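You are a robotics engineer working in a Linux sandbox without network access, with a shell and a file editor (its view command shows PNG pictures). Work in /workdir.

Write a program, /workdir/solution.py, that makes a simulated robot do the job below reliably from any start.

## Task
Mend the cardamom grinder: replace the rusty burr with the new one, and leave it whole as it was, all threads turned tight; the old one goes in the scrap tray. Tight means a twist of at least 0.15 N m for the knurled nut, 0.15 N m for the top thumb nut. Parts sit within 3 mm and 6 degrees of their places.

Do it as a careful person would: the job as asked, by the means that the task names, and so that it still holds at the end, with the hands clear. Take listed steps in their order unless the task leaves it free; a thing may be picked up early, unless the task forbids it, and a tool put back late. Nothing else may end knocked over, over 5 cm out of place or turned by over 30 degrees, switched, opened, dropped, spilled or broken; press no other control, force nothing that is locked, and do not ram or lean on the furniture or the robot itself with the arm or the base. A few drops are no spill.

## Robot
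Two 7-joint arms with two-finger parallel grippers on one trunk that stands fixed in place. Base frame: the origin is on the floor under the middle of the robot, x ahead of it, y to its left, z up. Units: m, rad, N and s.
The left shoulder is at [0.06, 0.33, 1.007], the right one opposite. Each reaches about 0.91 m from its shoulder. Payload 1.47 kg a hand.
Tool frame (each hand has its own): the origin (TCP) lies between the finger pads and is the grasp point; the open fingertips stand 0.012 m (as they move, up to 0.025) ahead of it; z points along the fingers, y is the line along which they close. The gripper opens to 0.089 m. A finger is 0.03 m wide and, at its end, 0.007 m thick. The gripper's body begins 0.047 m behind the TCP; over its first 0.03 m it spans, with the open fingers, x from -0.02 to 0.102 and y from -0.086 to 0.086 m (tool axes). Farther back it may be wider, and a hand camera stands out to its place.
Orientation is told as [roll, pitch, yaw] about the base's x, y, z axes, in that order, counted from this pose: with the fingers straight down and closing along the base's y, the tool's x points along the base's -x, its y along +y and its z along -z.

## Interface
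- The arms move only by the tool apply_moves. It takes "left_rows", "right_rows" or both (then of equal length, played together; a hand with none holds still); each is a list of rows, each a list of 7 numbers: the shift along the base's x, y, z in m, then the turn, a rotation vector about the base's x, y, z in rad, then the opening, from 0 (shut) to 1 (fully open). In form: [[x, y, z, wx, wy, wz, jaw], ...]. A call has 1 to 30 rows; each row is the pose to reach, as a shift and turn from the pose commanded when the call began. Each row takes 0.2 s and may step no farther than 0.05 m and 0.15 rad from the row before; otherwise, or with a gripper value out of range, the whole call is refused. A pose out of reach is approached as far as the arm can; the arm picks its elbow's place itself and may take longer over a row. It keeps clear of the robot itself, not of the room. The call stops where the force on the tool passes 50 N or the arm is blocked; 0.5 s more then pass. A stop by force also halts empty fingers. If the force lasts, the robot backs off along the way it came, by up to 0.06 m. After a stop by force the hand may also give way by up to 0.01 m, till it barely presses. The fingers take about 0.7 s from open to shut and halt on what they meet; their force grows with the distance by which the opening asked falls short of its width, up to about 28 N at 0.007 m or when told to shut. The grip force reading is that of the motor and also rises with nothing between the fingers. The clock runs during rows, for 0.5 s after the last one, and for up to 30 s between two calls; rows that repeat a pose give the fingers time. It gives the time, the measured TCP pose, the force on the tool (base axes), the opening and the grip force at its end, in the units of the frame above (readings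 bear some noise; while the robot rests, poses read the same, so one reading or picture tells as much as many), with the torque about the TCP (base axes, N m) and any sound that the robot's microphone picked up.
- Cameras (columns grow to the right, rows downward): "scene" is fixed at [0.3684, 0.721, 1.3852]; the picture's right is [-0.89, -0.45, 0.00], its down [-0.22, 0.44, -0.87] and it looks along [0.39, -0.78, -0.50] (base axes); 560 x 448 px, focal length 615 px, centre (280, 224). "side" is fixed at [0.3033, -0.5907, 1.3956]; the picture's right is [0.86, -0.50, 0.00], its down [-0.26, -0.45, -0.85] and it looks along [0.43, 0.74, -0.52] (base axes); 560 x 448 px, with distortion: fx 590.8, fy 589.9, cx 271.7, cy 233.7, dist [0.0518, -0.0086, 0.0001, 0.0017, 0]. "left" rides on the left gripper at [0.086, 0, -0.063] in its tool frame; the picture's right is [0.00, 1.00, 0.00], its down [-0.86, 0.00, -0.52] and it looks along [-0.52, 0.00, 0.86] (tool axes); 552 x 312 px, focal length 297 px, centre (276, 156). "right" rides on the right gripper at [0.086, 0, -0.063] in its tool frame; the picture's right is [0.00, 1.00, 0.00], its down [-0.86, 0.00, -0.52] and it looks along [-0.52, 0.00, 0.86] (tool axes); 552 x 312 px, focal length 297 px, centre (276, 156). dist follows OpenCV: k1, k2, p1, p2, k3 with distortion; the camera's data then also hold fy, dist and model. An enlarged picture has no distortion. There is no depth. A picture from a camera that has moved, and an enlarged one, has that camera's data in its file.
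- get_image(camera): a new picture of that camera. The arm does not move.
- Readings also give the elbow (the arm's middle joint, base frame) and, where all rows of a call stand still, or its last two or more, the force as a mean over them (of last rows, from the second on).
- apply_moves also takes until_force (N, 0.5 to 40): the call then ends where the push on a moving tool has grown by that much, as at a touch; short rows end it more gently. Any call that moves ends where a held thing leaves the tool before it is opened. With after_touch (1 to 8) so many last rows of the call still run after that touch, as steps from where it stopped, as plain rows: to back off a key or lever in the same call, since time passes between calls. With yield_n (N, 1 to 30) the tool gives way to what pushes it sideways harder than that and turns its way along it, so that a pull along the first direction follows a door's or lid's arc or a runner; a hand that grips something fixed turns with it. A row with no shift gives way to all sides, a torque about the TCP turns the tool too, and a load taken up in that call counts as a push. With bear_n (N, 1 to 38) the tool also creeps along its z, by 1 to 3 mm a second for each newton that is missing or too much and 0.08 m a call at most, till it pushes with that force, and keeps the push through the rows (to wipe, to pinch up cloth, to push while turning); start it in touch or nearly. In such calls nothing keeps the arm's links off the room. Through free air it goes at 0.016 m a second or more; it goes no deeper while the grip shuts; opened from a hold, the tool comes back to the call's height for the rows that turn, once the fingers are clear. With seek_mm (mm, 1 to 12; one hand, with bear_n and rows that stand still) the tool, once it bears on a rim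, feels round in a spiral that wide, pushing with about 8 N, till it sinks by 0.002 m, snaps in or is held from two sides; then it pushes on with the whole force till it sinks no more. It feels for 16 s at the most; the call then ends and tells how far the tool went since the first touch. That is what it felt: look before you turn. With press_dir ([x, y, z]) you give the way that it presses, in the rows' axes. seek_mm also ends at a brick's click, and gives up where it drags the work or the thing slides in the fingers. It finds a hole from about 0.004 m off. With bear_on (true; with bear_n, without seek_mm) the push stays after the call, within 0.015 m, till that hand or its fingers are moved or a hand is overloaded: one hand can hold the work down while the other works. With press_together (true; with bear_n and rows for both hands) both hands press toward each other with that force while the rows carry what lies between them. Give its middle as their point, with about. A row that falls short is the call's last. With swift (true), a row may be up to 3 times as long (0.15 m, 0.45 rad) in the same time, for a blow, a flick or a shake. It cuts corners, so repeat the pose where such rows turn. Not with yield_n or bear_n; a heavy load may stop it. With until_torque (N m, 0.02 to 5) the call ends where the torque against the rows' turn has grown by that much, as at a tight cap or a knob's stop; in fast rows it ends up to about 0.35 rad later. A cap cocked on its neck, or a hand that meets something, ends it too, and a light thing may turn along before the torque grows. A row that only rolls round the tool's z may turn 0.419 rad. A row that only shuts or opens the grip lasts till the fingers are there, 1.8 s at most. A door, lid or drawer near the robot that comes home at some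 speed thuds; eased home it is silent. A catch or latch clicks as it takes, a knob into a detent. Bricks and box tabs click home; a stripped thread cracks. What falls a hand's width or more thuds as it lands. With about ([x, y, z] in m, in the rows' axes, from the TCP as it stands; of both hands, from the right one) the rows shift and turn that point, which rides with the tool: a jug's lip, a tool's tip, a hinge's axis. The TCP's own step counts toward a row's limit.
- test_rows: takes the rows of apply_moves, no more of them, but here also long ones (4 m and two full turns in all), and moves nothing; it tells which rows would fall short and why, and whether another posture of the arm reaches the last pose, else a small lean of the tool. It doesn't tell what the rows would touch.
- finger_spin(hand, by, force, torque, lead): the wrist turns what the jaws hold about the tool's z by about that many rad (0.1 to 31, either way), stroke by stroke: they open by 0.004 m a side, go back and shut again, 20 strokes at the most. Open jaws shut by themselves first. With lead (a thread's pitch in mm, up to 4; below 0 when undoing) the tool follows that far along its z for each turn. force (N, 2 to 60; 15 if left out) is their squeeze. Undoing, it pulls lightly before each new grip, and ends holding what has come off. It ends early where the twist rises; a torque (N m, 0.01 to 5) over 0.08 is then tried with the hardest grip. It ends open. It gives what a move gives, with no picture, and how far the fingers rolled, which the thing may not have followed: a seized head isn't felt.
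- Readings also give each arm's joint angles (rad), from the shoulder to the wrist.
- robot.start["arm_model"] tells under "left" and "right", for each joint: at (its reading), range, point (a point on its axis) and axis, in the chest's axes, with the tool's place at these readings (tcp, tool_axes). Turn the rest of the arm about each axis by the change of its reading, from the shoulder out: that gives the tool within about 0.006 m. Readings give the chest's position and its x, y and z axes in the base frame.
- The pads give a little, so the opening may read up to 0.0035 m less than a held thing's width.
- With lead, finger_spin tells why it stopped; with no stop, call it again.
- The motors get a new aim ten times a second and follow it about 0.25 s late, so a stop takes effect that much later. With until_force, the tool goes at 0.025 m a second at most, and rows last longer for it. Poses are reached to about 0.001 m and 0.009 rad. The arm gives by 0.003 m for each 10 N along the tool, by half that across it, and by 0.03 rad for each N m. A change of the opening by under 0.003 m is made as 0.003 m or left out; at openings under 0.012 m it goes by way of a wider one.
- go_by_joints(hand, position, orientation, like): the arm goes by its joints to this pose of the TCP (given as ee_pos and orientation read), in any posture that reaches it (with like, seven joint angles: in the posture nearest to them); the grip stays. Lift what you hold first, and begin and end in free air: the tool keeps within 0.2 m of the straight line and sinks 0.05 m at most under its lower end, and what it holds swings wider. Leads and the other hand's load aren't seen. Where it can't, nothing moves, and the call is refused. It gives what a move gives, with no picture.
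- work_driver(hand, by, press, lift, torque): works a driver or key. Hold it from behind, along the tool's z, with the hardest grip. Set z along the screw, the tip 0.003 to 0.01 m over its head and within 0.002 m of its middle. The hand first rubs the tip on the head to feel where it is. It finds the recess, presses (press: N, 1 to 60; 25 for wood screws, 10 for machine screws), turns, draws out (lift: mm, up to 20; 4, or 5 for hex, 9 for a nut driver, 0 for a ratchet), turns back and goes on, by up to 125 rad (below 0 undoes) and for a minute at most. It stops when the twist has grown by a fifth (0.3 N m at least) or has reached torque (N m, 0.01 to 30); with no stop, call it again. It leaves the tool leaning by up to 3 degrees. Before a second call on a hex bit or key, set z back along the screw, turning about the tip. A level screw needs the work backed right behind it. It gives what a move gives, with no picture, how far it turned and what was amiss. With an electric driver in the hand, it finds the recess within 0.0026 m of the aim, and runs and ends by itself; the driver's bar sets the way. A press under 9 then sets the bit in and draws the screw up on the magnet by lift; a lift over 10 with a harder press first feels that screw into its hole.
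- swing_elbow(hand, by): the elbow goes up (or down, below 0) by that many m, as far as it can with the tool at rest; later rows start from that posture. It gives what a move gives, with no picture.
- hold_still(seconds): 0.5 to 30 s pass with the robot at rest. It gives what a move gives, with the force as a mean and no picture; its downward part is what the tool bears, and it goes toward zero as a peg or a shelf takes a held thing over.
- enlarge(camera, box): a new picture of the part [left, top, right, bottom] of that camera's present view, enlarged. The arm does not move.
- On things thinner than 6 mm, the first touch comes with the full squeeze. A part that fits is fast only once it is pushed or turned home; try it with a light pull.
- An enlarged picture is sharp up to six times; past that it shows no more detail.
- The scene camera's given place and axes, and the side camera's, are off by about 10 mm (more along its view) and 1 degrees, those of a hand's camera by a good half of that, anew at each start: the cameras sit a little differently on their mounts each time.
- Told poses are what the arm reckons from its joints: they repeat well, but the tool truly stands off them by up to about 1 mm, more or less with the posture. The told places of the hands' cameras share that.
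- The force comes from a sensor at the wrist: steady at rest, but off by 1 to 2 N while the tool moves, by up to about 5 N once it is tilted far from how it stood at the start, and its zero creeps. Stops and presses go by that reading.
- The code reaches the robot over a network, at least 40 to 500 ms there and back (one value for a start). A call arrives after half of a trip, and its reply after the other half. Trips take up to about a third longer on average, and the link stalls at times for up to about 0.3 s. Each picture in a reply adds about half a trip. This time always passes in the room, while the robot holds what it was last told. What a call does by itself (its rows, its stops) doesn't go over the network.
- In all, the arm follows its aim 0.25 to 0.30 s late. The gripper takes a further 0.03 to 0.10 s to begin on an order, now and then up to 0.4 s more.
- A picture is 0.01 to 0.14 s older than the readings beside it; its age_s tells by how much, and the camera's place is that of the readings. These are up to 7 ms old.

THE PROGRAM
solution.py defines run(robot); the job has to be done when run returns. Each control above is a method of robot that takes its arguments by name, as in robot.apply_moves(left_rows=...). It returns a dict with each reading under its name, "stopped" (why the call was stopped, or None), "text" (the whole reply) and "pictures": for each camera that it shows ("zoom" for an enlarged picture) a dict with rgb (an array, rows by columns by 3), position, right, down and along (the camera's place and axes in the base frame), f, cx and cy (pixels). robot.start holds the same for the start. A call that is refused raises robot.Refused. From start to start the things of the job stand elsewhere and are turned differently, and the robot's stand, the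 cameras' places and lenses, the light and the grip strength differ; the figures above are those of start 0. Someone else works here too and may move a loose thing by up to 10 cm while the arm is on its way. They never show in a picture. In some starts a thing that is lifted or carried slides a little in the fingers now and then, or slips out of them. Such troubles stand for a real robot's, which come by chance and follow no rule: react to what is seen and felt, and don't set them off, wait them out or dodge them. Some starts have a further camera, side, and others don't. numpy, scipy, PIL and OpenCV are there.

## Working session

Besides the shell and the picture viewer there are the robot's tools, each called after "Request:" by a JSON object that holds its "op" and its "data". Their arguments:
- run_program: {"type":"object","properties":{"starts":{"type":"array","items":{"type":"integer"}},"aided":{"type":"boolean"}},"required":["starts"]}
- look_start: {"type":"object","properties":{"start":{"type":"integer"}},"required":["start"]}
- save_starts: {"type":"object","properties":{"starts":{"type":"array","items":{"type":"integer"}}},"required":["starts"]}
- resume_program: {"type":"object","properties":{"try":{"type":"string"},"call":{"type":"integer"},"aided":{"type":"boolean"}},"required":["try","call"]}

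Start 0 reads:
time: 0.0
left_ee_pos: [0.3203, 0.2252, 1.162]
left_orientation: [0.0, 0.0, 0.0]
left_force: [0.0, 0.0, -0.1]
left_moment: [0.0, 0.0, -0.01]
left_grip_width: 0.0888
left_finger_force: 0.1
left_joint angles: [1.005, -0.665, -0.36, 2.004, -0.223, 1.766, -2.468]
left_elbow: [-0.001, 0.4601, 1.268]
right_ee_pos: [0.3844, -0.0754, 1.0957]
right_orientation: [0.0, 0.0, 0.0]
right_force: [0.1, 0.0, 0.0]
right_moment: [-0.01, 0.02, 0.0]
right_grip_width: 0.0888
right_finger_force: 0.1
right_joint angles: [0.724, -0.22, -0.051, 1.904, -0.012, 1.457, -2.466]
right_elbow: [0.052, -0.3401, 1.3039]
chest position: [0.0, -0.0, 1.007]
chest axes: [[1.0, 0.0, 0.0], [0.0, 1.0, 0.0], [0.0, 0.0, 1.0]]
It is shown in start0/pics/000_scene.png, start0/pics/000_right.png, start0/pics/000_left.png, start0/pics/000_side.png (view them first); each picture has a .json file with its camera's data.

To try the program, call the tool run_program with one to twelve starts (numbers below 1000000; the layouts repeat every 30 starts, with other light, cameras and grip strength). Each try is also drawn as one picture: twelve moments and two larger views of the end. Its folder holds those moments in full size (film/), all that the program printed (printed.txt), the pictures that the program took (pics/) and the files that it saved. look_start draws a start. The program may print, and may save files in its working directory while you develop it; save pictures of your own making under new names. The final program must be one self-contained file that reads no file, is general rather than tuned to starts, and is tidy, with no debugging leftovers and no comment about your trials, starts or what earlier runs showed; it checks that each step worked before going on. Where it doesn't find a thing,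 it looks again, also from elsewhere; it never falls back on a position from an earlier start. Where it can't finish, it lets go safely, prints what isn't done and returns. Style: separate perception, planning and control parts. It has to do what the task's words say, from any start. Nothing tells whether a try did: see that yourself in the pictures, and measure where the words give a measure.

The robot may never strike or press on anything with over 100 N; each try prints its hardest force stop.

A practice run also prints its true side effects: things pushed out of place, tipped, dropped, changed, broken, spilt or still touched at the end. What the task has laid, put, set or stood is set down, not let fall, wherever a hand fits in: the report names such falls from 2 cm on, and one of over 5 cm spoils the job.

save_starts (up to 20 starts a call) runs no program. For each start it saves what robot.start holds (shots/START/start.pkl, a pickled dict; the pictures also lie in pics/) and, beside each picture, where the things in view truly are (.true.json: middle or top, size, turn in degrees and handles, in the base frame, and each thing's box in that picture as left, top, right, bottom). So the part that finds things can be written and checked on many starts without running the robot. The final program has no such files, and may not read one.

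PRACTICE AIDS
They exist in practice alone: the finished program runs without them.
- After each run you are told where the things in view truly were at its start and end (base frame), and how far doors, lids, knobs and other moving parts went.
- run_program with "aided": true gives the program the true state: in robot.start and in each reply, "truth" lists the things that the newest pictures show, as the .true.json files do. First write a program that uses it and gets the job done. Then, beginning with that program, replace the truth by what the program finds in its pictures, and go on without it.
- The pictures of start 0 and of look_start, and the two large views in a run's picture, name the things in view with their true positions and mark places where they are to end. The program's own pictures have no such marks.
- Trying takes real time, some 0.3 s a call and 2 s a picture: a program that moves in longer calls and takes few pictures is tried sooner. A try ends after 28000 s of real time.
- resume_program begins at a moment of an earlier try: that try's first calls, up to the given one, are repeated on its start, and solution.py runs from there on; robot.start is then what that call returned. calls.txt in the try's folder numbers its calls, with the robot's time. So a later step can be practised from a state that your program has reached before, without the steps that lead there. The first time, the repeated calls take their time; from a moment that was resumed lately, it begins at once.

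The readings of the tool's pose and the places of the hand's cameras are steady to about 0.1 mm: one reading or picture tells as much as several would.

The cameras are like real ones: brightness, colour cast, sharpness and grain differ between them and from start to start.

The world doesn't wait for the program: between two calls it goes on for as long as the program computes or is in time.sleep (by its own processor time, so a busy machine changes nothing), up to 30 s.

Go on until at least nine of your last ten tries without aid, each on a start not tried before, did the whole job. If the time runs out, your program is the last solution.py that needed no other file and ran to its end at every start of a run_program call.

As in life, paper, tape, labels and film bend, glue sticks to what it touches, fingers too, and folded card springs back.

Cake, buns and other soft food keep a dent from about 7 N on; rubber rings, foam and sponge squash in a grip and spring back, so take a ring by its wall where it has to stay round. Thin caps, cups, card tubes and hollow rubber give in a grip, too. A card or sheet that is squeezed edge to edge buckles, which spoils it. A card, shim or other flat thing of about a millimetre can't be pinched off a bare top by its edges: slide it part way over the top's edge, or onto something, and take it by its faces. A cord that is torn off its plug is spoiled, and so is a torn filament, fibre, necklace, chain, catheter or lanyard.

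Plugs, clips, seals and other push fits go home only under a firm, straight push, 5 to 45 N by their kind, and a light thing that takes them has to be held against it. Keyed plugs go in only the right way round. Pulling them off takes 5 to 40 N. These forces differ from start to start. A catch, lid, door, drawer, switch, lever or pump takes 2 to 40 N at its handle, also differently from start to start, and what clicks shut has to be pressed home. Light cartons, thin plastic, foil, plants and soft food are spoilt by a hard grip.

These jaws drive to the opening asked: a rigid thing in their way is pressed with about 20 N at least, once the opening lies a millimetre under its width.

```bash
cd /workdir; ls -laR . | head -50; for f in start0/pics/*.json; do echo $f; cat $f; echo; done; nproc; free -g; python3 -c "import sys,cv2,numpy,scipy;print(sys.version,cv2.__version__,numpy.__version__,scipy.__version__)"; pip list 2>/dev/null
```

```text
.:
total 16
drwxr-xr-x  4 agent agent 4096 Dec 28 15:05 .
drwxr-xr-x 22 root  root  4096 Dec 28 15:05 ..
drwxr-xr-x  2 agent agent 4096 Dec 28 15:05 pics
drwxr-xr-x  3 agent agent 4096 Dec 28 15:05 start0

./pics:
total 8
drwxr-xr-x 2 agent agent 4096 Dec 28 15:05 .
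drwxr-xr-x 4 agent agent 4096 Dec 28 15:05 ..

./start0:
total 12
drwxr-xr-x 3 agent agent 4096 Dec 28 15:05 .
drwxr-xr-x 4 agent agent 4096 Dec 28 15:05 ..
drwxr-xr-x 2 agent agent 4096 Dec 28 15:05 pics

./start0/pics:
total 1328
drwxr-xr-x 2 agent agent   4096 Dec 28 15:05 .
drwxr-xr-x 3 agent agent   4096 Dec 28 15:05 ..
-rw-r--r-- 1 agent agent    194 Jan  1  1970 000_left.json
-rw-r--r-- 1 agent agent 225994 Jan  1  1970 000_left.png
-rw-r--r-- 1 agent agent    198 Jan  1  1970 000_right.json
-rw-r--r-- 1 agent agent 239258 Jan  1  1970 000_right.png
-rw-r--r-- 1 agent agent    198 Jan  1  1970 000_scene.json
-rw-r--r-- 1 agent agent 468817 Jan  1  1970 000_scene.png
-rw-r--r-- 1 agent agent    277 Jan  1  1970 000_side.json
-rw-r--r-- 1 agent agent 392683 Jan  1  1970 000_side.png
start0/pics/000_left.json
{"position": [0.2346, 0.2249, 1.2244], "right": [-0.0003, 1.0, -0.0001], "down": [0.8564, 0.0003, 0.5163], "along": [0.5163, -0.0, -0.8564], "f": 296.7, "cx": 276.0, "cy": 156.0, "age_s": 0.038}
start0/pics/000_right.json
{"position": [0.2977, -0.0751, 1.1598], "right": [0.0007, 1.0, -0.0003], "down": [0.8563, -0.0005, 0.5164], "along": [0.5164, -0.0006, -0.8563], "f": 296.7, "cx": 276.0, "cy": 156.0, "age_s": 0.031}
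start0/pics/000_scene.json
{"position": [0.3684, 0.721, 1.3852], "right": [-0.8927, -0.4507, 0.0], "down": [-0.2232, 0.4421, -0.8688], "along": [0.3916, -0.7755, -0.4952], "f": 615.4, "cx": 280.0, "cy": 224.0, "age_s": 0.087}
start0/pics/000_side.json
{"position": [0.3033, -0.5907, 1.3956], "right": [0.8646, -0.5025, 0.0], "down": [-0.2607, -0.4486, -0.8549], "along": [0.4296, 0.7391, -0.5188], "f": 590.8, "cx": 271.7, "cy": 233.7, "fy": 589.9, "dist": [0.0518, -0.0086, 0.0001, 0.0017, 0], "model": "radial", "age_s": 0.077}
2
               total        used        free      shared  buff/cache   available
Mem:               3           0           3           0           0           3
Swap:              0           0           0
3.13.15 (main, Aug  5 2026, 12:25:43) [GCC 15.3.0] 4.12.0 2.3.5 1.16.1
```

View /workdir/start0/pics/000_scene.png

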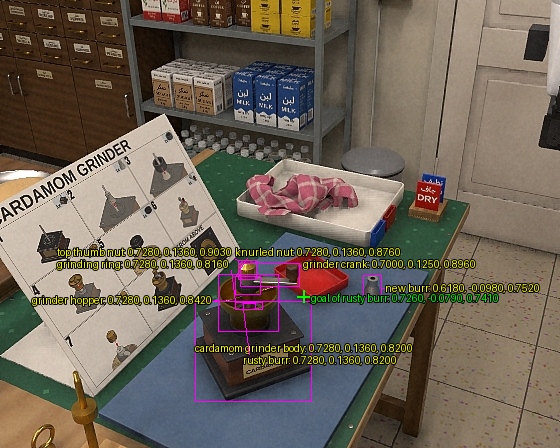

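View /workdir/start0/pics/000_right.png

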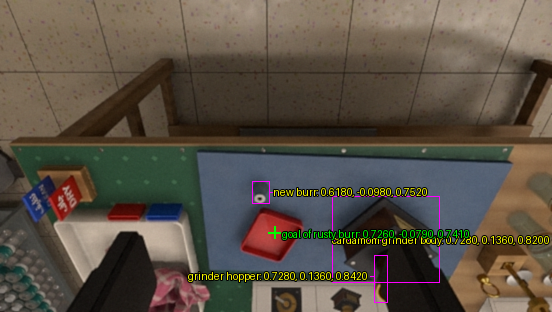

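View /workdir/start0/pics/000_left.png

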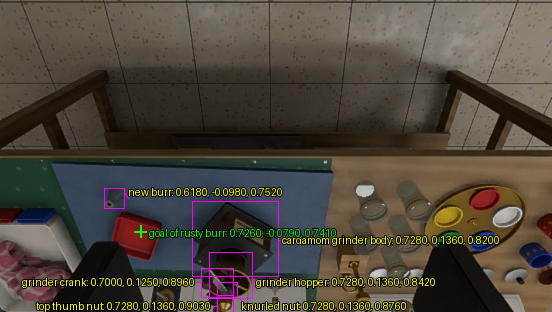

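View /workdir/start0/pics/000_side.png

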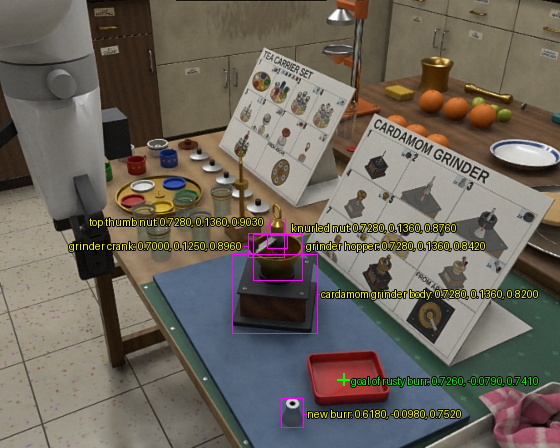

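Request:
{"op": "save_starts", "data": {"starts": [0,1,2,3,4,5,6,7,8,9,10,11,12,13,14,15,16,17,18,19]}}

```text
shots/0: start.pkl, pics/000_scene.true.json, pics/000_right.true.json, pics/000_left.true.json, pics/000_side.true.json
shots/1: start.pkl, pics/000_scene.true.json, pics/000_right.true.json, pics/000_left.true.json, pics/000_side.true.json
shots/2: start.pkl, pics/000_scene.true.json, pics/000_right.true.json, pics/000_left.true.json, pics/000_side.true.json
shots/3: start.pkl, pics/000_scene.true.json, pics/000_right.true.json, pics/000_left.true.json, pics/000_side.true.json
shots/4: start.pkl, pics/000_scene.true.json, pics/000_right.true.json, pics/000_left.true.json, pics/000_side.true.json
shots/5: start.pkl, pics/000_scene.true.json, pics/000_right.true.json, pics/000_left.true.json, pics/000_side.true.json
shots/6: start.pkl, pics/000_scene.true.json, pics/000_right.true.json, pics/000_left.true.json, pics/000_side.true.json
shots/7: start.pkl, pics/000_scene.true.json, pics/000_right.true.json, pics/000_left.true.json, pics/000_side.true.json
shots/8: start.pkl, pics/000_scene.true.json, pics/000_right.true.json, pics/000_left.true.json, pics/000_side.true.json
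shots/9: start.pkl, pics/000_scene.true.json, pics/000_right.true.json, pics/000_left.true.json, pics/000_side.true.json
shots/10: start.pkl, pics/000_scene.true.json, pics/000_right.true.json, pics/000_left.true.json, pics/000_side.true.json
shots/11: start.pkl, pics/000_scene.true.json, pics/000_right.true.json, pics/000_left.true.json, pics/000_side.true.json
shots/12: start.pkl, pics/000_scene.true.json, pics/000_right.true.json, pics/000_left.true.json, pics/000_side.true.json
shots/13: start.pkl, pics/000_scene.true.json, pics/000_right.true.json, pics/000_left.true.json, pics/000_side.true.json
shots/14: start.pkl, pics/000_scene.true.json, pics/000_right.true.json, pics/000_left.true.json, pics/000_side.true.json
shots/15: start.pkl, pics/000_scene.true.json, pics/000_right.true.json, pics/000_left.true.json, pics/000_side.true.json
shots/16: start.pkl, pics/000_scene.true.json, pics/000_right.true.json, pics/000_left.true.json, pics/000_side.true.json
shots/17: start.pkl, pics/000_scene.true.json, pics/000_right.true.json, pics/000_left.true.json, pics/000_side.true.json
shots/18: start.pkl, pics/000_scene.true.json, pics/000_right.true.json, pics/000_left.true.json, pics/000_side.true.json
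shots/19: start.pkl, pics/000_scene.true.json, pics/000_right.true.json, pics/000_left.true.json, pics/000_side.true.json
```

```bash
cd /workdir; ls -R shots | head -40; cat shots/0/pics/*scene*.true.json
```

```text
shots:
0
1
10
11
12
13
14
15
16
17
18
19
2
3
4
5
6
7
8
9

shots/0:
pics
start.pkl

shots/0/pics:
000_left.json
000_left.png
000_left.true.json
000_right.json
000_right.png
000_right.true.json
000_scene.json
000_scene.png
000_scene.true.json
000_side.json
000_side.png
000_side.true.json

{"time_s": 0.0, "things": [{"name": "cardamom grinder body", "centre": [0.728, 0.136, 0.82], "size": [0.136, 0.136, 0.166], "yaw": -128.0, "tilt": 0, "foot_top_z": [0.737, 0.903], "box": [195, 301, 311, 401]}, {"name": "new burr", "centre": [0.618, -0.098, 0.752], "size": [0.029, 0.029, 0.031], "yaw": 57.0, "tilt": 0, "foot_top_z": [0.737, 0.768], "box": [363, 275, 381, 298]}, {"name": "grinding ring", "centre": [0.728, 0.136, 0.816], "size": [0.046, 0.046, 0.022], "yaw": -128.0, "tilt": 0, "foot_top_z": [0.805, 0.827], "box": [235, 302, 262, 309]}, {"name": "grinder hopper", "centre": [0.728, 0.136, 0.842], "size": [0.086, 0.086, 0.058], "yaw": -128.0, "tilt": 0, "foot_top_z": [0.813, 0.871], "box": [218, 274, 278, 331]}, {"name": "grinder crank", "centre": [0.7, 0.125, 0.896], "size": [0.083, 0.022, 0.03], "yaw": -158.0, "tilt": 0, "foot_top_z": [0.881, 0.911], "box": [240, 263, 299, 286]}, {"name": "knurled nut", "centre": [0.728, 0.136, 0.876], "size": [0.034, 0.034, 0.01], "yaw": -128.0, "tilt": 0, "foot_top_z": [0.871, 0.881], "box": [235, 276, 260, 294]}, {"name": "top thumb nut", "centre": [0.728, 0.136, 0.903], "size": [0.024, 0.024, 0.021], "yaw": -128.0, "tilt": 0, "foot_top_z": [0.893, 0.914], "box": [238, 260, 256, 279]}, {"name": "rusty burr", "centre": [0.728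, 0.136, 0.82], "size": [0.029, 0.029, 0.031], "yaw": -128.0, "tilt": 0, "foot_top_z": [0.805, 0.836], "box": [243, 303, 255, 309]}, {"name": "scrap", "top": [0.726, -0.079, 0.741], "size": [0.084, 0.104], "yaw": -114.0}]}
```

Request:
{"op": "save_starts", "data": {"starts": [20,21,22,23,24,25,26,27,28,29]}}

```text
shots/20: start.pkl, pics/000_scene.true.json, pics/000_right.true.json, pics/000_left.true.json, pics/000_side.true.json
shots/21: start.pkl, pics/000_scene.true.json, pics/000_right.true.json, pics/000_left.true.json, pics/000_side.true.json
shots/22: start.pkl, pics/000_scene.true.json, pics/000_right.true.json, pics/000_left.true.json, pics/000_side.true.json
shots/23: start.pkl, pics/000_scene.true.json, pics/000_right.true.json, pics/000_left.true.json, pics/000_side.true.json
shots/24: start.pkl, pics/000_scene.true.json, pics/000_right.true.json, pics/000_left.true.json, pics/000_side.true.json
shots/25: start.pkl, pics/000_scene.true.json, pics/000_right.true.json, pics/000_left.true.json, pics/000_side.true.json
shots/26: start.pkl, pics/000_scene.true.json, pics/000_right.true.json, pics/000_left.true.json, pics/000_side.true.json
shots/27: start.pkl, pics/000_scene.true.json, pics/000_right.true.json, pics/000_left.true.json, pics/000_side.true.json
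shots/28: start.pkl, pics/000_scene.true.json, pics/000_right.true.json, pics/000_left.true.json, pics/000_side.true.json
shots/29: start.pkl, pics/000_scene.true.json, pics/000_right.true.json, pics/000_left.true.json, pics/000_side.true.json
```

```bash
cd /workdir; cat > summ.py <<'E'
import json,glob,pickle,numpy as np
for s in range(20):
    T={}
    for f in glob.glob(f'shots/{s}/pics/*.true.json'):
        for t in json.load(open(f))['things']: T[t['name']]=t
    st=pickle.load(open(f'shots/{s}/start.pkl','rb'))
    print('==',s,st['left_ee_pos'],st['right_ee_pos'],st['chest position'],list(st['pictures']), np.round(st['pictures']['scene']['position'],2))
    for n,t in sorted(T.items()): print('   ',n,t.get('centre',t.get('top')),t['size'],t['yaw'],t.get('foot_top_z'))
E
python3 summ.py; python3 -c "
import pickle
st=pickle.load(open('shots/0/start.pkl','rb'))
for k,v in st.items():
    if k!='pictures': print(k,repr(v))
print({k:v for k,v in st['pictures']['side'].items() if k!='rgb'})"
```

```text
== 0 [0.3203, 0.2252, 1.162] [0.3844, -0.0754, 1.0957] [0.0, -0.0, 1.007] ['scene', 'right', 'left', 'side'] [0.37 0.72 1.39]
    cardamom grinder body [0.728, 0.136, 0.82] [0.136, 0.136, 0.166] -128.0 [0.737, 0.903]
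    grinder crank [0.7, 0.125, 0.896] [0.083, 0.022, 0.03] -158.0 [0.881, 0.911]
    grinder hopper [0.728, 0.136, 0.842] [0.086, 0.086, 0.058] -128.0 [0.813, 0.871]
    grinding ring [0.728, 0.136, 0.816] [0.046, 0.046, 0.022] -128.0 [0.805, 0.827]
    knurled nut [0.728, 0.136, 0.876] [0.034, 0.034, 0.01] -128.0 [0.871, 0.881]
    new burr [0.618, -0.098, 0.752] [0.029, 0.029, 0.031] 57.0 [0.737, 0.768]
    rusty burr [0.728, 0.136, 0.82] [0.029, 0.029, 0.031] -128.0 [0.805, 0.836]
    scrap [0.726, -0.079, 0.741] [0.084, 0.104] -114.0 None
    top thumb nut [0.728, 0.136, 0.903] [0.024, 0.024, 0.021] -128.0 [0.893, 0.914]
== 1 [0.3427, 0.1893, 1.1153] [0.3676, -0.1345, 1.1005] [0.0, 0.0, 1.007] ['scene', 'right', 'left', 'side'] [ 0.43 -0.22  1.71]
    cardamom grinder body [0.663, 0.095, 0.82] [0.136, 0.136, 0.166] -60.0 [0.737, 0.903]
    grinder crank [0.663, 0.065, 0.896] [0.083, 0.022, 0.03] -90.0 [0.881, 0.911]
    grinder hopper [0.663, 0.095, 0.842] [0.086, 0.086, 0.058] -60.0 [0.813, 0.871]
    grinding ring [0.663, 0.095, 0.816] [0.046, 0.046, 0.022] -60.0 [0.805, 0.827]
    knurled nut [0.663, 0.095, 0.876] [0.034, 0.034, 0.01] -60.0 [0.871, 0.881]
    new burr [0.791, 0.07, 0.752] [0.029, 0.029, 0.031] 70.0 [0.737, 0.768]
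    rusty burr [0.663, 0.095, 0.82] [0.029, 0.029, 0.031] -60.0 [0.805, 0.836]
    scrap [0.711, -0.111, 0.741] [0.084, 0.104] -100.0 None
    top thumb nut [0.663, 0.095, 0.903] [0.024, 0.024, 0.021] -60.0 [0.893, 0.914]
== 2 [0.4121, 0.21, 1.1005] [0.3719, -0.1212, 1.1529] [-0.0003, -0.0001, 1.007] ['scene', 'right', 'left', 'side'] [ 0.45 -0.44  1.6 ]
    cardamom grinder body [0.674, 0.117, 0.82] [0.136, 0.136, 0.166] -129.0 [0.737, 0.903]
    grinder crank [0.646, 0.107, 0.896] [0.083, 0.022, 0.03] -159.0 [0.881, 0.911]
    grinder hopper [0.674, 0.117, 0.842] [0.086, 0.086, 0.058] -129.0 [0.813, 0.871]
    grinding ring [0.674, 0.117, 0.816] [0.046, 0.046, 0.022] -129.0 [0.805, 0.827]
    knurled nut [0.674, 0.117, 0.876] [0.034, 0.034, 0.01] -129.0 [0.871, 0.881]
    new burr [0.701, -0.029, 0.752] [0.029, 0.029, 0.031] 98.0 [0.737, 0.768]
    rusty burr [0.674, 0.117, 0.82] [0.029, 0.029, 0.031] -129.0 [0.805, 0.836]
    scrap [0.675, -0.12, 0.741] [0.084, 0.104] -91.0 None
    small tea glass [0.61, 0.405, 0.764] [0.051, 0.051, 0.078] -90.0 [0.725, 0.803]
    top thumb nut [0.674, 0.117, 0.903] [0.024, 0.024, 0.021] -129.0 [0.893, 0.914]
== 3 [0.3632, 0.2866, 1.1272] [0.3831, -0.0822, 1.0905] [-0.0, -0.0001, 1.0071] ['scene', 'right', 'left', 'side'] [0.36 0.55 1.57]
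    cardamom grinder body [0.689, 0.197, 0.82] [0.136, 0.136, 0.166] -70.0 [0.737, 0.903]
    grinder crank [0.684, 0.167, 0.896] [0.083, 0.022, 0.03] -100.0 [0.881, 0.911]
    grinder hopper [0.689, 0.197, 0.842] [0.086, 0.086, 0.058] -70.0 [0.813, 0.871]
    grinding ring [0.689, 0.197, 0.816] [0.046, 0.046, 0.022] -70.0 [0.805, 0.827]
    knurled nut [0.689, 0.197, 0.876] [0.034, 0.034, 0.01] -70.0 [0.871, 0.881]
    new burr [0.557, 0.048, 0.752] [0.029, 0.029, 0.031] 41.0 [0.737, 0.768]
    rusty burr [0.689, 0.197, 0.82] [0.029, 0.029, 0.031] -70.0 [0.805, 0.836]
    scrap [0.691, 0.031, 0.741] [0.084, 0.104] -94.0 None
    small tea glass [0.56, 0.455, 0.764] [0.051, 0.051, 0.078] -90.0 [0.725, 0.803]
    top thumb nut [0.689, 0.197, 0.903] [0.024, 0.024, 0.021] -70.0 [0.893, 0.914]
== 4 [0.3702, 0.2781, 1.0986] [0.3853, -0.0663, 1.0667] [0.0002, 0.0001, 1.0072] ['scene', 'right', 'left', 'side'] [0.51 0.54 1.62]
    cardamom grinder body [0.683, 0.136, 0.82] [0.136, 0.136, 0.166] -106.0 [0.737, 0.903]
    grinder crank [0.661, 0.115, 0.896] [0.083, 0.022, 0.03] -136.0 [0.881, 0.911]
    grinder hopper [0.683, 0.136, 0.842] [0.086, 0.086, 0.058] -106.0 [0.813, 0.871]
    grinding ring [0.683, 0.136, 0.816] [0.046, 0.046, 0.022] -106.0 [0.805, 0.827]
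    knurled nut [0.683, 0.136, 0.876] [0.034, 0.034, 0.01] -106.0 [0.871, 0.881]
    new burr [0.805, 0.158, 0.752] [0.029, 0.029, 0.031] 53.0 [0.737, 0.768]
    rusty burr [0.683, 0.136, 0.82] [0.029, 0.029, 0.031] -106.0 [0.805, 0.836]
    scrap [0.721, -0.054, 0.741] [0.084, 0.104] -106.0 None
    top thumb nut [0.683, 0.136, 0.903] [0.024, 0.024, 0.021] -106.0 [0.893, 0.914]
== 5 [0.4198, 0.2685, 1.1122] [0.3801, -0.092, 1.1477] [0.0001, 0.0, 1.007] ['scene', 'right', 'left', 'side'] [0.44 0.62 1.47]
    cardamom grinder body [0.714, 0.099, 0.82] [0.136, 0.136, 0.166] -75.0 [0.737, 0.903]
    grinder crank [0.706, 0.069, 0.896] [0.083, 0.022, 0.03] -105.0 [0.881, 0.911]
    grinder hopper [0.714, 0.099, 0.842] [0.086, 0.086, 0.058] -75.0 [0.813, 0.871]
    grinding ring [0.714, 0.099, 0.816] [0.046, 0.046, 0.022] -75.0 [0.805, 0.827]
    knurled nut [0.714, 0.099, 0.876] [0.034, 0.034, 0.01] -75.0 [0.871, 0.881]
    new burr [0.579, -0.017, 0.752] [0.029, 0.029, 0.031] 69.0 [0.737, 0.768]
    rusty burr [0.714, 0.099, 0.82] [0.029, 0.029, 0.031] -75.0 [0.805, 0.836]
    scrap [0.605, -0.137, 0.741] [0.084, 0.104] -164.0 None
    small tea glass [0.65, 0.355, 0.764] [0.051, 0.051, 0.078] -90.0 [0.725, 0.803]
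    top thumb nut [0.714, 0.099, 0.903] [0.024, 0.024, 0.021] -75.0 [0.893, 0.914]
== 6 [0.3552, 0.2962, 1.1316] [0.4569, -0.0721, 1.1557] [0.0, 0.0002, 1.007] ['scene', 'right', 'left', 'side'] [0.33 0.68 1.53]
    cardamom grinder body [0.688, 0.207, 0.82] [0.136, 0.136, 0.166] -58.0 [0.737, 0.903]
    dry tag [0.56, -0.268, 0.767] [0.05, 0.004, 0.075] 0.0 [0.73, 0.805]
    grinder crank [0.689, 0.176, 0.896] [0.083, 0.022, 0.03] -88.0 [0.881, 0.911]
    grinder hopper [0.688, 0.207, 0.842] [0.086, 0.086, 0.058] -58.0 [0.813, 0.871]
    grinding ring [0.688, 0.207, 0.816] [0.046, 0.046, 0.022] -58.0 [0.805, 0.827]
    knurled nut [0.688, 0.207, 0.876] [0.034, 0.034, 0.01] -58.0 [0.871, 0.881]
    new burr [0.608, 0.08, 0.752] [0.029, 0.029, 0.031] -18.0 [0.737, 0.768]
    rusty burr [0.688, 0.207, 0.82] [0.029, 0.029, 0.031] -58.0 [0.805, 0.836]
    scrap [0.698, 0.039, 0.741] [0.084, 0.104] -91.0 None
    top thumb nut [0.688, 0.207, 0.903] [0.024, 0.024, 0.021] -58.0 [0.893, 0.914]
== 7 [0.357, 0.2945, 1.1058] [0.3885, -0.0507, 1.072] [-0.0001, 0.0, 1.0069] ['scene', 'right', 'left', 'side'] [0.33 0.61 1.55]
    cardamom grinder body [0.63, 0.177, 0.82] [0.136, 0.136, 0.166] -79.0 [0.737, 0.903]
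    grinder crank [0.62, 0.149, 0.896] [0.083, 0.022, 0.03] -109.0 [0.881, 0.911]
    grinder hopper [0.63, 0.177, 0.842] [0.086, 0.086, 0.058] -79.0 [0.813, 0.871]
    grinding ring [0.63, 0.177, 0.816] [0.046, 0.046, 0.022] -79.0 [0.805, 0.827]
    knurled nut [0.63, 0.177, 0.876] [0.034, 0.034, 0.01] -79.0 [0.871, 0.881]
    new burr [0.58, -0.014, 0.752] [0.029, 0.029, 0.031] -38.0 [0.737, 0.768]
    rusty burr [0.63, 0.177, 0.82] [0.029, 0.029, 0.031] -79.0 [0.805, 0.836]
    scrap [0.711, 0.005, 0.741] [0.084, 0.104] 139.0 None
    small tea glass [0.56, 0.455, 0.764] [0.051, 0.051, 0.078] -90.0 [0.725, 0.803]
    top thumb nut [0.63, 0.177, 0.903] [0.024, 0.024, 0.021] -79.0 [0.893, 0.914]
== 8 [0.3191, 0.2275, 1.1511] [0.4318, -0.1644, 1.072] [-0.0001, 0.0, 1.0071] ['scene', 'right', 'left', 'side'] [0.41 0.47 1.65]
    cardamom grinder body [0.694, 0.139, 0.82] [0.136, 0.136, 0.166] -56.0 [0.737, 0.903]
    dry tag [0.61, -0.418, 0.767] [0.05, 0.004, 0.075] 0.0 [0.73, 0.805]
    grinder crank [0.696, 0.109, 0.896] [0.083, 0.022, 0.03] -86.0 [0.881, 0.911]
    grinder hopper [0.694, 0.139, 0.842] [0.086, 0.086, 0.058] -56.0 [0.813, 0.871]
    grinding ring [0.694, 0.139, 0.816] [0.046, 0.046, 0.022] -56.0 [0.805, 0.827]
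    knurled nut [0.694, 0.139, 0.876] [0.034, 0.034, 0.01] -56.0 [0.871, 0.881]
    new burr [0.622, -0.139, 0.752] [0.029, 0.029, 0.031] 96.0 [0.737, 0.768]
    rusty burr [0.694, 0.139, 0.82] [0.029, 0.029, 0.031] -56.0 [0.805, 0.836]
    scrap [0.755, -0.13, 0.741] [0.084, 0.104] -90.0 None
    top thumb nut [0.694, 0.139, 0.903] [0.024, 0.024, 0.021] -56.0 [0.893, 0.914]
== 9 [0.3113, 0.2375, 1.1619] [0.3817, -0.0881, 1.08] [0.0001, -0.0001, 1.007] ['scene', 'right', 'left', 'side'] [0.25 0.6  1.49]
    cardamom grinder body [0.706, 0.201, 0.82] [0.136, 0.136, 0.166] -95.0 [0.737, 0.903]
    grinder crank [0.688, 0.176, 0.896] [0.083, 0.022, 0.03] -125.0 [0.881, 0.911]
    grinder hopper [0.706, 0.201, 0.842] [0.086, 0.086, 0.058] -95.0 [0.813, 0.871]
    grinding ring [0.706, 0.201, 0.816] [0.046, 0.046, 0.022] -95.0 [0.805, 0.827]
    knurled nut [0.706, 0.201, 0.876] [0.034, 0.034, 0.01] -95.0 [0.871, 0.881]
    new burr [0.59, 0.11, 0.752] [0.029, 0.029, 0.031] -128.0 [0.737, 0.768]
    rusty burr [0.706, 0.201, 0.82] [0.029, 0.029, 0.031] -95.0 [0.805, 0.836]
    scrap [0.687, 0.008, 0.741] [0.084, 0.104] 23.0 None
    top thumb nut [0.706, 0.201, 0.903] [0.024, 0.024, 0.021] -95.0 [0.893, 0.914]
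== 10 [0.3882, 0.2522, 1.1159] [0.363, -0.1486, 1.099] [-0.0001, -0.0, 1.007] ['scene', 'right', 'left', 'side'] [ 0.38 -0.43  1.57]
    cardamom grinder body [0.684, 0.108, 0.82] [0.136, 0.136, 0.166] -45.0 [0.737, 0.903]
    grinder crank [0.692, 0.079, 0.896] [0.083, 0.022, 0.03] -75.0 [0.881, 0.911]
    grinder hopper [0.684, 0.108, 0.842] [0.086, 0.086, 0.058] -45.0 [0.813, 0.871]
    grinding ring [0.684, 0.108, 0.816] [0.046, 0.046, 0.022] -45.0 [0.805, 0.827]
    knurled nut [0.684, 0.108, 0.876] [0.034, 0.034, 0.01] -45.0 [0.871, 0.881]
    new burr [0.579, -0.159, 0.752] [0.029, 0.029, 0.031] -147.0 [0.737, 0.768]
    rusty burr [0.684, 0.108, 0.82] [0.029, 0.029, 0.031] -45.0 [0.805, 0.836]
    scrap [0.702, -0.11, 0.741] [0.084, 0.104] -59.0 None
    small tea glass [0.56, 0.44, 0.764] [0.051, 0.051, 0.078] -90.0 [0.725, 0.803]
    top thumb nut [0.684, 0.108, 0.903] [0.024, 0.024, 0.021] -45.0 [0.893, 0.914]
== 11 [0.3773, 0.2682, 1.1183] [0.4606, -0.0424, 1.1309] [-0.0001, 0.0, 1.0069] ['scene', 'right', 'left', 'side'] [0.3  0.46 1.61]
    cardamom grinder body [0.7, 0.26, 0.82] [0.136, 0.136, 0.166] -90.0 [0.737, 0.903]
    grinder crank [0.685, 0.233, 0.896] [0.083, 0.022, 0.03] -120.0 [0.881, 0.911]
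    grinder hopper [0.7, 0.26, 0.842] [0.086, 0.086, 0.058] -90.0 [0.813, 0.871]
    grinding ring [0.7, 0.26, 0.816] [0.046, 0.046, 0.022] -90.0 [0.805, 0.827]
    knurled nut [0.7, 0.26, 0.876] [0.034, 0.034, 0.01] -90.0 [0.871, 0.881]
    new burr [0.672, 0.111, 0.752] [0.029, 0.029, 0.031] 35.0 [0.737, 0.768]
    rusty burr [0.7, 0.26, 0.82] [0.029, 0.029, 0.031] -90.0 [0.805, 0.836]
    scrap [0.717, -0.004, 0.741] [0.084, 0.104] 11.0 None
    top thumb nut [0.7, 0.26, 0.903] [0.024, 0.024, 0.021] -90.0 [0.893, 0.914]
== 12 [0.2966, 0.6535, 1.0787] [0.38, -0.0932, 1.1109] [-0.0, -0.0, 1.0071] ['scene', 'right', 'left', 'side'] [ 0.41 -0.3   1.71]
    cardamom grinder body [0.692, 0.173, 0.82] [0.136, 0.136, 0.166] -62.0 [0.737, 0.903]
    grinder crank [0.691, 0.143, 0.896] [0.083, 0.022, 0.03] -92.0 [0.881, 0.911]
    grinder hopper [0.692, 0.173, 0.842] [0.086, 0.086, 0.058] -62.0 [0.813, 0.871]
    grinding ring [0.692, 0.173, 0.816] [0.046, 0.046, 0.022] -62.0 [0.805, 0.827]
    knurled nut [0.692, 0.173, 0.876] [0.034, 0.034, 0.01] -62.0 [0.871, 0.881]
    new burr [0.746, 0.028, 0.752] [0.029, 0.029, 0.031] 100.0 [0.737, 0.768]
    rusty burr [0.692, 0.173, 0.82] [0.029, 0.029, 0.031] -62.0 [0.805, 0.836]
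    scrap [0.707, -0.074, 0.741] [0.084, 0.104] 23.0 None
    top thumb nut [0.692, 0.173, 0.903] [0.024, 0.024, 0.021] -62.0 [0.893, 0.914]
== 13 [0.3627, 0.1477, 1.1112] [0.3565, -0.1615, 1.0945] [0.0002, 0.0002, 1.007] ['scene', 'right', 'left', 'side'] [ 0.5  -0.58  1.47]
    cardamom grinder body [0.66, 0.075, 0.82] [0.136, 0.136, 0.166] -49.0 [0.737, 0.903]
    grinder crank [0.666, 0.045, 0.896] [0.083, 0.022, 0.03] -79.0 [0.881, 0.911]
    grinder hopper [0.66, 0.075, 0.842] [0.086, 0.086, 0.058] -49.0 [0.813, 0.871]
    grinding ring [0.66, 0.075, 0.816] [0.046, 0.046, 0.022] -49.0 [0.805, 0.827]
    knurled nut [0.66, 0.075, 0.876] [0.034, 0.034, 0.01] -49.0 [0.871, 0.881]
    new burr [0.588, -0.11, 0.752] [0.029, 0.029, 0.031] -88.0 [0.737, 0.768]
    rusty burr [0.66, 0.075, 0.82] [0.029, 0.029, 0.031] -49.0 [0.805, 0.836]
    scrap [0.668, -0.105, 0.741] [0.084, 0.104] -173.0 None
    top thumb nut [0.66, 0.075, 0.903] [0.024, 0.024, 0.021] -49.0 [0.893, 0.914]
== 14 [0.3659, 0.2834, 1.0985] [0.3874, -0.0579, 1.0735] [-0.0001, 0.0, 1.0071] ['scene', 'right', 'left', 'side'] [0.31 0.53 1.58]
    cardamom grinder body [0.659, 0.142, 0.82] [0.136, 0.136, 0.166] -68.0 [0.737, 0.903]
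    grinder crank [0.655, 0.112, 0.896] [0.083, 0.022, 0.03] -98.0 [0.881, 0.911]
    grinder hopper [0.659, 0.142, 0.842] [0.086, 0.086, 0.058] -68.0 [0.813, 0.871]
    grinding ring [0.659, 0.142, 0.816] [0.046, 0.046, 0.022] -68.0 [0.805, 0.827]
    knurled nut [0.659, 0.142, 0.876] [0.034, 0.034, 0.01] -68.0 [0.871, 0.881]
    new burr [0.58, -0.015, 0.752] [0.029, 0.029, 0.031] -92.0 [0.737, 0.768]
    rusty burr [0.659, 0.142, 0.82] [0.029, 0.029, 0.031] -68.0 [0.805, 0.836]
    scrap [0.684, -0.04, 0.741] [0.084, 0.104] 35.0 None
    scrap tray [0.684, -0.04, 0.748] [0.09, 0.11, 0.022] 35.0 [0.737, 0.759]
    small tea glass [0.56, 0.455, 0.764] [0.051, 0.051, 0.078] -90.0 [0.725, 0.803]
    top thumb nut [0.659, 0.142, 0.903] [0.024, 0.024, 0.021] -68.0 [0.893, 0.914]
== 15 [0.3853, 0.2582, 1.1096] [0.3752, -0.1119, 1.0689] [-0.0, -0.0001, 1.0072] ['scene', 'right', 'left', 'side'] [0.55 0.62 1.6 ]
    cardamom grinder body [0.66, 0.153, 0.82] [0.136, 0.136, 0.166] -98.0 [0.737, 0.903]
    dry tag [0.61, -0.318, 0.767] [0.05, 0.004, 0.075] 0.0 [0.73, 0.805]
    grinder crank [0.642, 0.129, 0.896] [0.083, 0.022, 0.03] -128.0 [0.881, 0.911]
    grinder hopper [0.66, 0.153, 0.842] [0.086, 0.086, 0.058] -98.0 [0.813, 0.871]
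    grinding ring [0.66, 0.153, 0.816] [0.046, 0.046, 0.022] -98.0 [0.805, 0.827]
    knurled nut [0.66, 0.153, 0.876] [0.034, 0.034, 0.01] -98.0 [0.871, 0.881]
    new burr [0.64, -0.004, 0.752] [0.029, 0.029, 0.031] -57.0 [0.737, 0.768]
    rusty burr [0.66, 0.153, 0.82] [0.029, 0.029, 0.031] -98.0 [0.805, 0.836]
    scrap [0.751, -0.038, 0.741] [0.084, 0.104] -94.0 None
    top thumb nut [0.66, 0.153, 0.903] [0.024, 0.024, 0.021] -98.0 [0.893, 0.914]
== 16 [0.3775, 0.2688, 1.0762] [0.3782, -0.1028, 1.1422] [-0.0001, 0.0001, 1.0071] ['scene', 'right', 'left', 'side'] [0.5  0.62 1.55]
    cardamom grinder body [0.699, 0.116, 0.82] [0.136, 0.136, 0.166] -108.0 [0.737, 0.903]
    grinder crank [0.676, 0.096, 0.896] [0.083, 0.022, 0.03] -138.0 [0.881, 0.911]
    grinder hopper [0.699, 0.116, 0.842] [0.086, 0.086, 0.058] -108.0 [0.813, 0.871]
    grinding ring [0.699, 0.116, 0.816] [0.046, 0.046, 0.022] -108.0 [0.805, 0.827]
    knurled nut [0.699, 0.116, 0.876] [0.034, 0.034, 0.01] -108.0 [0.871, 0.881]
    new burr [0.68, -0.042, 0.752] [0.029, 0.029, 0.031] 28.0 [0.737, 0.768]
    rusty burr [0.699, 0.116, 0.82] [0.029, 0.029, 0.031] -108.0 [0.805, 0.836]
    scrap [0.784, -0.076, 0.741] [0.084, 0.104] -87.0 None
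    small tea glass [0.61, 0.455, 0.764] [0.051, 0.051, 0.078] -90.0 [0.725, 0.803]
    top thumb nut [0.699, 0.116, 0.903] [0.024, 0.024, 0.021] -108.0 [0.893, 0.914]
== 17 [0.3209, 0.2233, 1.1414] [0.4617, -0.0218, 1.0816] [0.0001, -0.0003, 1.0069] ['scene', 'right', 'left', 'side'] [0.39 0.64 1.62]
    cardamom grinder body [0.693, 0.242, 0.82] [0.136, 0.136, 0.166] -74.0 [0.737, 0.903]
    grinder crank [0.685, 0.212, 0.896] [0.083, 0.022, 0.03] -104.0 [0.881, 0.911]
    grinder hopper [0.693, 0.242, 0.842] [0.086, 0.086, 0.058] -74.0 [0.813, 0.871]
    grinding ring [0.693, 0.242, 0.816] [0.046, 0.046, 0.022] -74.0 [0.805, 0.827]
    knurled nut [0.693, 0.242, 0.876] [0.034, 0.034, 0.01] -74.0 [0.871, 0.881]
    new burr [0.628, -0.024, 0.752] [0.029, 0.029, 0.031] 64.0 [0.737, 0.768]
    rusty burr [0.693, 0.242, 0.82] [0.029, 0.029, 0.031] -74.0 [0.805, 0.836]
    scrap [0.748, -0.022, 0.741] [0.084, 0.104] -92.0 None
    scrap tray [0.748, -0.022, 0.748] [0.09, 0.11, 0.022] -92.0 [0.737, 0.759]
    top thumb nut [0.693, 0.242, 0.903] [0.024, 0.024, 0.021] -74.0 [0.893, 0.914]
== 18 [0.3362, 0.3177, 1.1262] [0.4948, -0.0767, 1.08] [0.0001, -0.0, 1.0072] ['scene', 'right', 'left', 'side'] [0.36 0.62 1.6 ]
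    cardamom grinder body [0.708, 0.252, 0.82] [0.136, 0.136, 0.166] -133.0 [0.737, 0.903]
    clean tag [0.61, -0.358, 0.767] [0.05, 0.004, 0.075] 0.0 [0.73, 0.805]
    dry tag [0.61, -0.318, 0.767] [0.05, 0.004, 0.075] 0.0 [0.73, 0.805]
    grinder crank [0.679, 0.243, 0.896] [0.083, 0.022, 0.03] -163.0 [0.881, 0.911]
    grinder hopper [0.708, 0.252, 0.842] [0.086, 0.086, 0.058] -133.0 [0.813, 0.871]
    grinding ring [0.708, 0.252, 0.816] [0.046, 0.046, 0.022] -133.0 [0.805, 0.827]
    knurled nut [0.708, 0.252, 0.876] [0.034, 0.034, 0.01] -133.0 [0.871, 0.881]
    new burr [0.778, 0.08, 0.752] [0.029, 0.029, 0.031] -34.0 [0.737, 0.768]
    rusty burr [0.708, 0.252, 0.82] [0.029, 0.029, 0.031] -133.0 [0.805, 0.836]
    scrap [0.693, -0.001, 0.741] [0.084, 0.104] -4.0 None
    scrap tray [0.693, -0.001, 0.748] [0.09, 0.11, 0.022] -4.0 [0.737, 0.759]
    tag block [0.61, -0.338, 0.735] [0.072, 0.066, 0.02] -90.0 [0.725, 0.745]
    top thumb nut [0.708, 0.252, 0.903] [0.024, 0.024, 0.021] -133.0 [0.893, 0.914]
== 19 [0.3035, 0.2478, 1.1643] [0.3833, -0.0804, 1.1019] [-0.0001, -0.0, 1.007] ['scene', 'right', 'left', 'side'] [-0.06  0.7   1.74]
    cardamom grinder body [0.657, 0.162, 0.82] [0.136, 0.136, 0.166] -92.0 [0.737, 0.903]
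    clean tag [0.56, -0.308, 0.767] [0.05, 0.004, 0.075] 0.0 [0.73, 0.805]
    dry tag [0.56, -0.268, 0.767] [0.05, 0.004, 0.075] 0.0 [0.73, 0.805]
    grinder crank [0.641, 0.136, 0.896] [0.083, 0.022, 0.03] -122.0 [0.881, 0.911]
    grinder hopper [0.657, 0.162, 0.842] [0.086, 0.086, 0.058] -92.0 [0.813, 0.871]
    grinding ring [0.657, 0.162, 0.816] [0.046, 0.046, 0.022] -92.0 [0.805, 0.827]
    knurled nut [0.657, 0.162, 0.876] [0.034, 0.034, 0.01] -92.0 [0.871, 0.881]
    new burr [0.686, 0.286, 0.752] [0.029, 0.029, 0.031] -72.0 [0.737, 0.768]
    rusty burr [0.657, 0.162, 0.82] [0.029, 0.029, 0.031] -92.0 [0.805, 0.836]
    scrap [0.695, 0.021, 0.741] [0.084, 0.104] -90.0 None
    top thumb nut [0.657, 0.162, 0.903] [0.024, 0.024, 0.021] -92.0 [0.893, 0.914]
stopped None
text 'time: 0.0\nleft_ee_pos: [0.3203, 0.2252, 1.162]\nleft_orientation: [0.0, 0.0, 0.0]\nleft_force: [0.0, 0.0, -0.1]\nleft_moment: [0.0, 0.0, -0.01]\nleft_grip_width: 0.0888\nleft_finger_force: 0.1\nleft_joint angles: [1.005, -0.665, -0.36, 2.004, -0.223, 1.766, -2.468]\nleft_elbow: [-0.001, 0.4601, 1.268]\nright_ee_pos: [0.3844, -0.0754, 1.0957]\nright_orientation: [0.0, 0.0, 0.0]\nright_force: [0.1, 0.0, 0.0]\nright_moment: [-0.01, 0.02, 0.0]\nright_grip_width: 0.0888\nright_finger_force: 0.1\nright_joint angles: [0.724, -0.22, -0.051, 1.904, -0.012, 1.457, -2.466]\nright_elbow: [0.052, -0.3401, 1.3039]\nchest position: [0.0, -0.0, 1.007]\nchest axes: [[1.0, 0.0, 0.0], [0.0, 1.0, 0.0], [0.0, 0.0, 1.0]]'
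time 0.0
left_ee_pos [0.3203, 0.2252, 1.162]
left_orientation [0.0, 0.0, 0.0]
left_force [0.0, 0.0, -0.1]
left_moment [0.0, 0.0, -0.01]
left_grip_width 0.0888
left_finger_force 0.1
left_joint angles [1.005, -0.665, -0.36, 2.004, -0.223, 1.766, -2.468]
left_elbow [-0.001, 0.4601, 1.268]
right_ee_pos [0.3844, -0.0754, 1.0957]
right_orientation [0.0, 0.0, 0.0]
right_force [0.1, 0.0, 0.0]
right_moment [-0.01, 0.02, 0.0]
right_grip_width 0.0888
right_finger_force 0.1
right_joint angles [0.724, -0.22, -0.051, 1.904, -0.012, 1.457, -2.466]
right_elbow [0.052, -0.3401, 1.3039]
chest position [0.0, -0.0, 1.007]
chest axes [[1.0, 0.0, 0.0], [0.0, 1.0, 0.0], [0.0, 0.0, 1.0]]
arm_model {'left': {'at': [1.00566, -0.66549, -0.35919, 2.00381, -0.22305, 1.76662, -2.4672], 'range': [[-3.05433, 3.05433], [-2.02458, 2.05949], [-3.05433, 3.05433], [-0.05236, 3.15905], [-3.05433, 3.05433], [-1.65806, 3.10669], [-3.05433, 3.05433]], 'point': [[0.06, 0.33, 0.0], [0.06, 0.33, 0.0], [-0.0369, 0.4828, 0.2305], [-0.0006, 0.46, 0.2608], [0.261, 0.2729, 0.4016], [0.261, 0.2729, 0.4016], [0.3204, 0.2254, 0.3047]], 'axis': [[0.0, 0.0, -1.0], [0.8446, 0.5355, 0.0], [0.3307, -0.5215, -0.7866], [0.6426, 0.7348, -0.2171], [-0.7661, 0.6125, -0.1947], [0.6244, 0.7811, -0.0001], [-0.0001, 0.0002, 1.0]], 'slides': [False, False, False, False, False, False, False], 'tcp': [0.3204, 0.2253, 0.1549], 'tool_axes': [[-1.0, -0.0001, -0.0001], [-0.0001, 1.0, -0.0002], [0.0001, -0.0002, -1.0]]}, 'right': {'at': [0.72379, -0.21991, -0.05079, 1.90381, -0.01134, 1.4577, -2.46545], 'range': [[-3.05433, 3.05433], [-2.02458, 2.05949], [-3.05433, 3.05433], [-0.05236, 3.15905], [-3.05433, 3.05433], [-1.65806, 3.10669], [-3.05433, 3.05433]], 'point': [[0.06, -0.33, 0.0], [0.06, -0.33, 0.0], [0.0121, -0.3723, 0.2859], [0.0522,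 -0.3405, 0.2974], [0.3252, -0.1229, 0.3357], [0.3252, -0.1229, 0.3357], [0.3845, -0.0754, 0.2386]], 'axis': [[0.0, 0.0, 1.0], [-0.6623, 0.7493, 0.0], [-0.1635, -0.1445, 0.9759], [-0.6242, 0.7812, 0.0111], [0.7754, 0.6213, -0.113], [-0.6253, 0.7804, -0.0002], [0.0, -0.0003, -1.0]], 'slides': [False, False, False, False, False, False, False], 'tcp': [0.3845, -0.0754, 0.0889], 'tool_axes': [[-1.0, 0.0007, 0.0], [0.0007, 1.0, -0.0003], [0.0, -0.0003, -1.0]]}}
{'position': array([ 0.3033, -0.5907,  1.3956]), 'right': array([ 0.8646, -0.5025,  0.    ]), 'down': array([-0.2607, -0.4486, -0.8549]), 'along': array([ 0.4296,  0.7391, -0.5188]), 'f': 590.8, 'cx': 271.7, 'cy': 233.7, 'fy': 589.9, 'dist': array([ 0.0518, -0.0086,  0.0001,  0.0017,  0.    ]), 'model': 'radial', 'age_s': 0.077}
```

```bash
cd /workdir; cat > summ.py <<'E'
import json,glob,pickle,numpy as np,cv2
def truth(s):
    T={}
    for f in glob.glob(f'shots/{s}/pics/*.true.json'):
        for t in json.load(open(f))['things']: T[t['name']]=t
    return T
if __name__=='__main__':
  ims=[];iml=[]
  for s in range(30):
    T=truth(s)
    st=pickle.load(open(f'shots/{s}/start.pkl','rb'))
    b=T['cardamom grinder body']
    if s>=20: print(s,b['centre'],b['yaw'],T['grinder crank']['yaw'],T['new burr']['centre'],T['scrap']['top'],st['left_ee_pos'],st['right_ee_pos'])
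    ims.append(cv2.resize(st['pictures']['scene']['rgb'],(336,269),interpolation=cv2.INTER_AREA))
  cv2.imwrite('m_scene.png',np.vstack([np.hstack(ims[i*6:i*6+6]) for i in range(5)])[:,:,::-1])
E
python3 summ.py
cat > solution.py <<'E'
import numpy as np, cv2
def run(robot):
    r=robot.enlarge(camera='side',box=[290,100,540,370]); print(r['text'])
    r=robot.enlarge(camera='side',box=[340,140,460,240])
    r=robot.enlarge(camera='side',box=[430,170,530,260])
    r=robot.enlarge(camera='side',box=[220,205,330,340])
    r=robot.enlarge(camera='side',box=[250,370,340,445])
    r=robot.enlarge(camera='scene',box=[0,110,245,400])
    r=robot.enlarge(camera='scene',box=[205,250,305,335])
    print({k:v for k,v in r['pictures']['zoom'].items() if k!='rgb'}, r['pictures']['zoom']['rgb'].shape)
    print(r.keys()); print(r.get('truth'))
E
```

```text
20 [0.648, 0.074, 0.82] -48.0 -78.0 [0.589, -0.166, 0.752] [0.704, -0.085, 0.741] [0.3636, 0.1457, 1.125] [0.3717, -0.1238, 1.0963]
21 [0.645, 0.072, 0.82] -105.0 -135.0 [0.639, -0.057, 0.752] [0.743, -0.129, 0.741] [0.3479, 0.18, 1.0987] [0.4411, -0.1419, 1.066]
22 [0.669, 0.089, 0.82] -105.0 -135.0 [0.685, -0.075, 0.752] [0.77, -0.119, 0.741] [0.4028, 0.228, 1.0697] [0.3684, -0.1326, 1.1635]
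23 [0.62, 0.125, 0.82] -76.0 -106.0 [0.605, -0.011, 0.752] [0.711, -0.03, 0.741] [0.3697, 0.2783, 1.1215] [0.3819, -0.0866, 1.1009]
24 [0.626, 0.118, 0.82] -67.0 -97.0 [0.612, -0.024, 0.752] [0.711, -0.072, 0.741] [0.323, 0.2212, 1.1532] [0.4854, -0.0828, 1.1379]
25 [0.634, 0.065, 0.82] -70.0 -100.0 [0.561, -0.129, 0.752] [0.652, -0.127, 0.741] [0.3398, 0.1945, 1.1109] [0.3648, -0.1419, 1.1335]
26 [0.614, 0.129, 0.82] -108.0 -138.0 [0.563, 0.011, 0.752] [0.66, -0.031, 0.741] [0.3816, 0.2622, 1.1616] [0.3779, -0.1033, 1.1475]
27 [0.617, 0.099, 0.82] -90.0 -120.0 [0.755, 0.089, 0.752] [0.693, -0.083, 0.741] [0.4229, 0.1862, 1.0662] [0.367, -0.1374, 1.1665]
28 [0.619, 0.122, 0.82] -105.0 -135.0 [0.718, 0.0, 0.752] [0.705, -0.085, 0.741] [0.4118, 0.2117, 1.0865] [0.381, -0.0901, 1.1717]
29 [0.681, 0.168, 0.82] -117.0 -147.0 [0.632, -0.006, 0.752] [0.713, -0.047, 0.741] [0.3394, 0.1952, 1.1436] [0.383, -0.0818, 1.0922]
```

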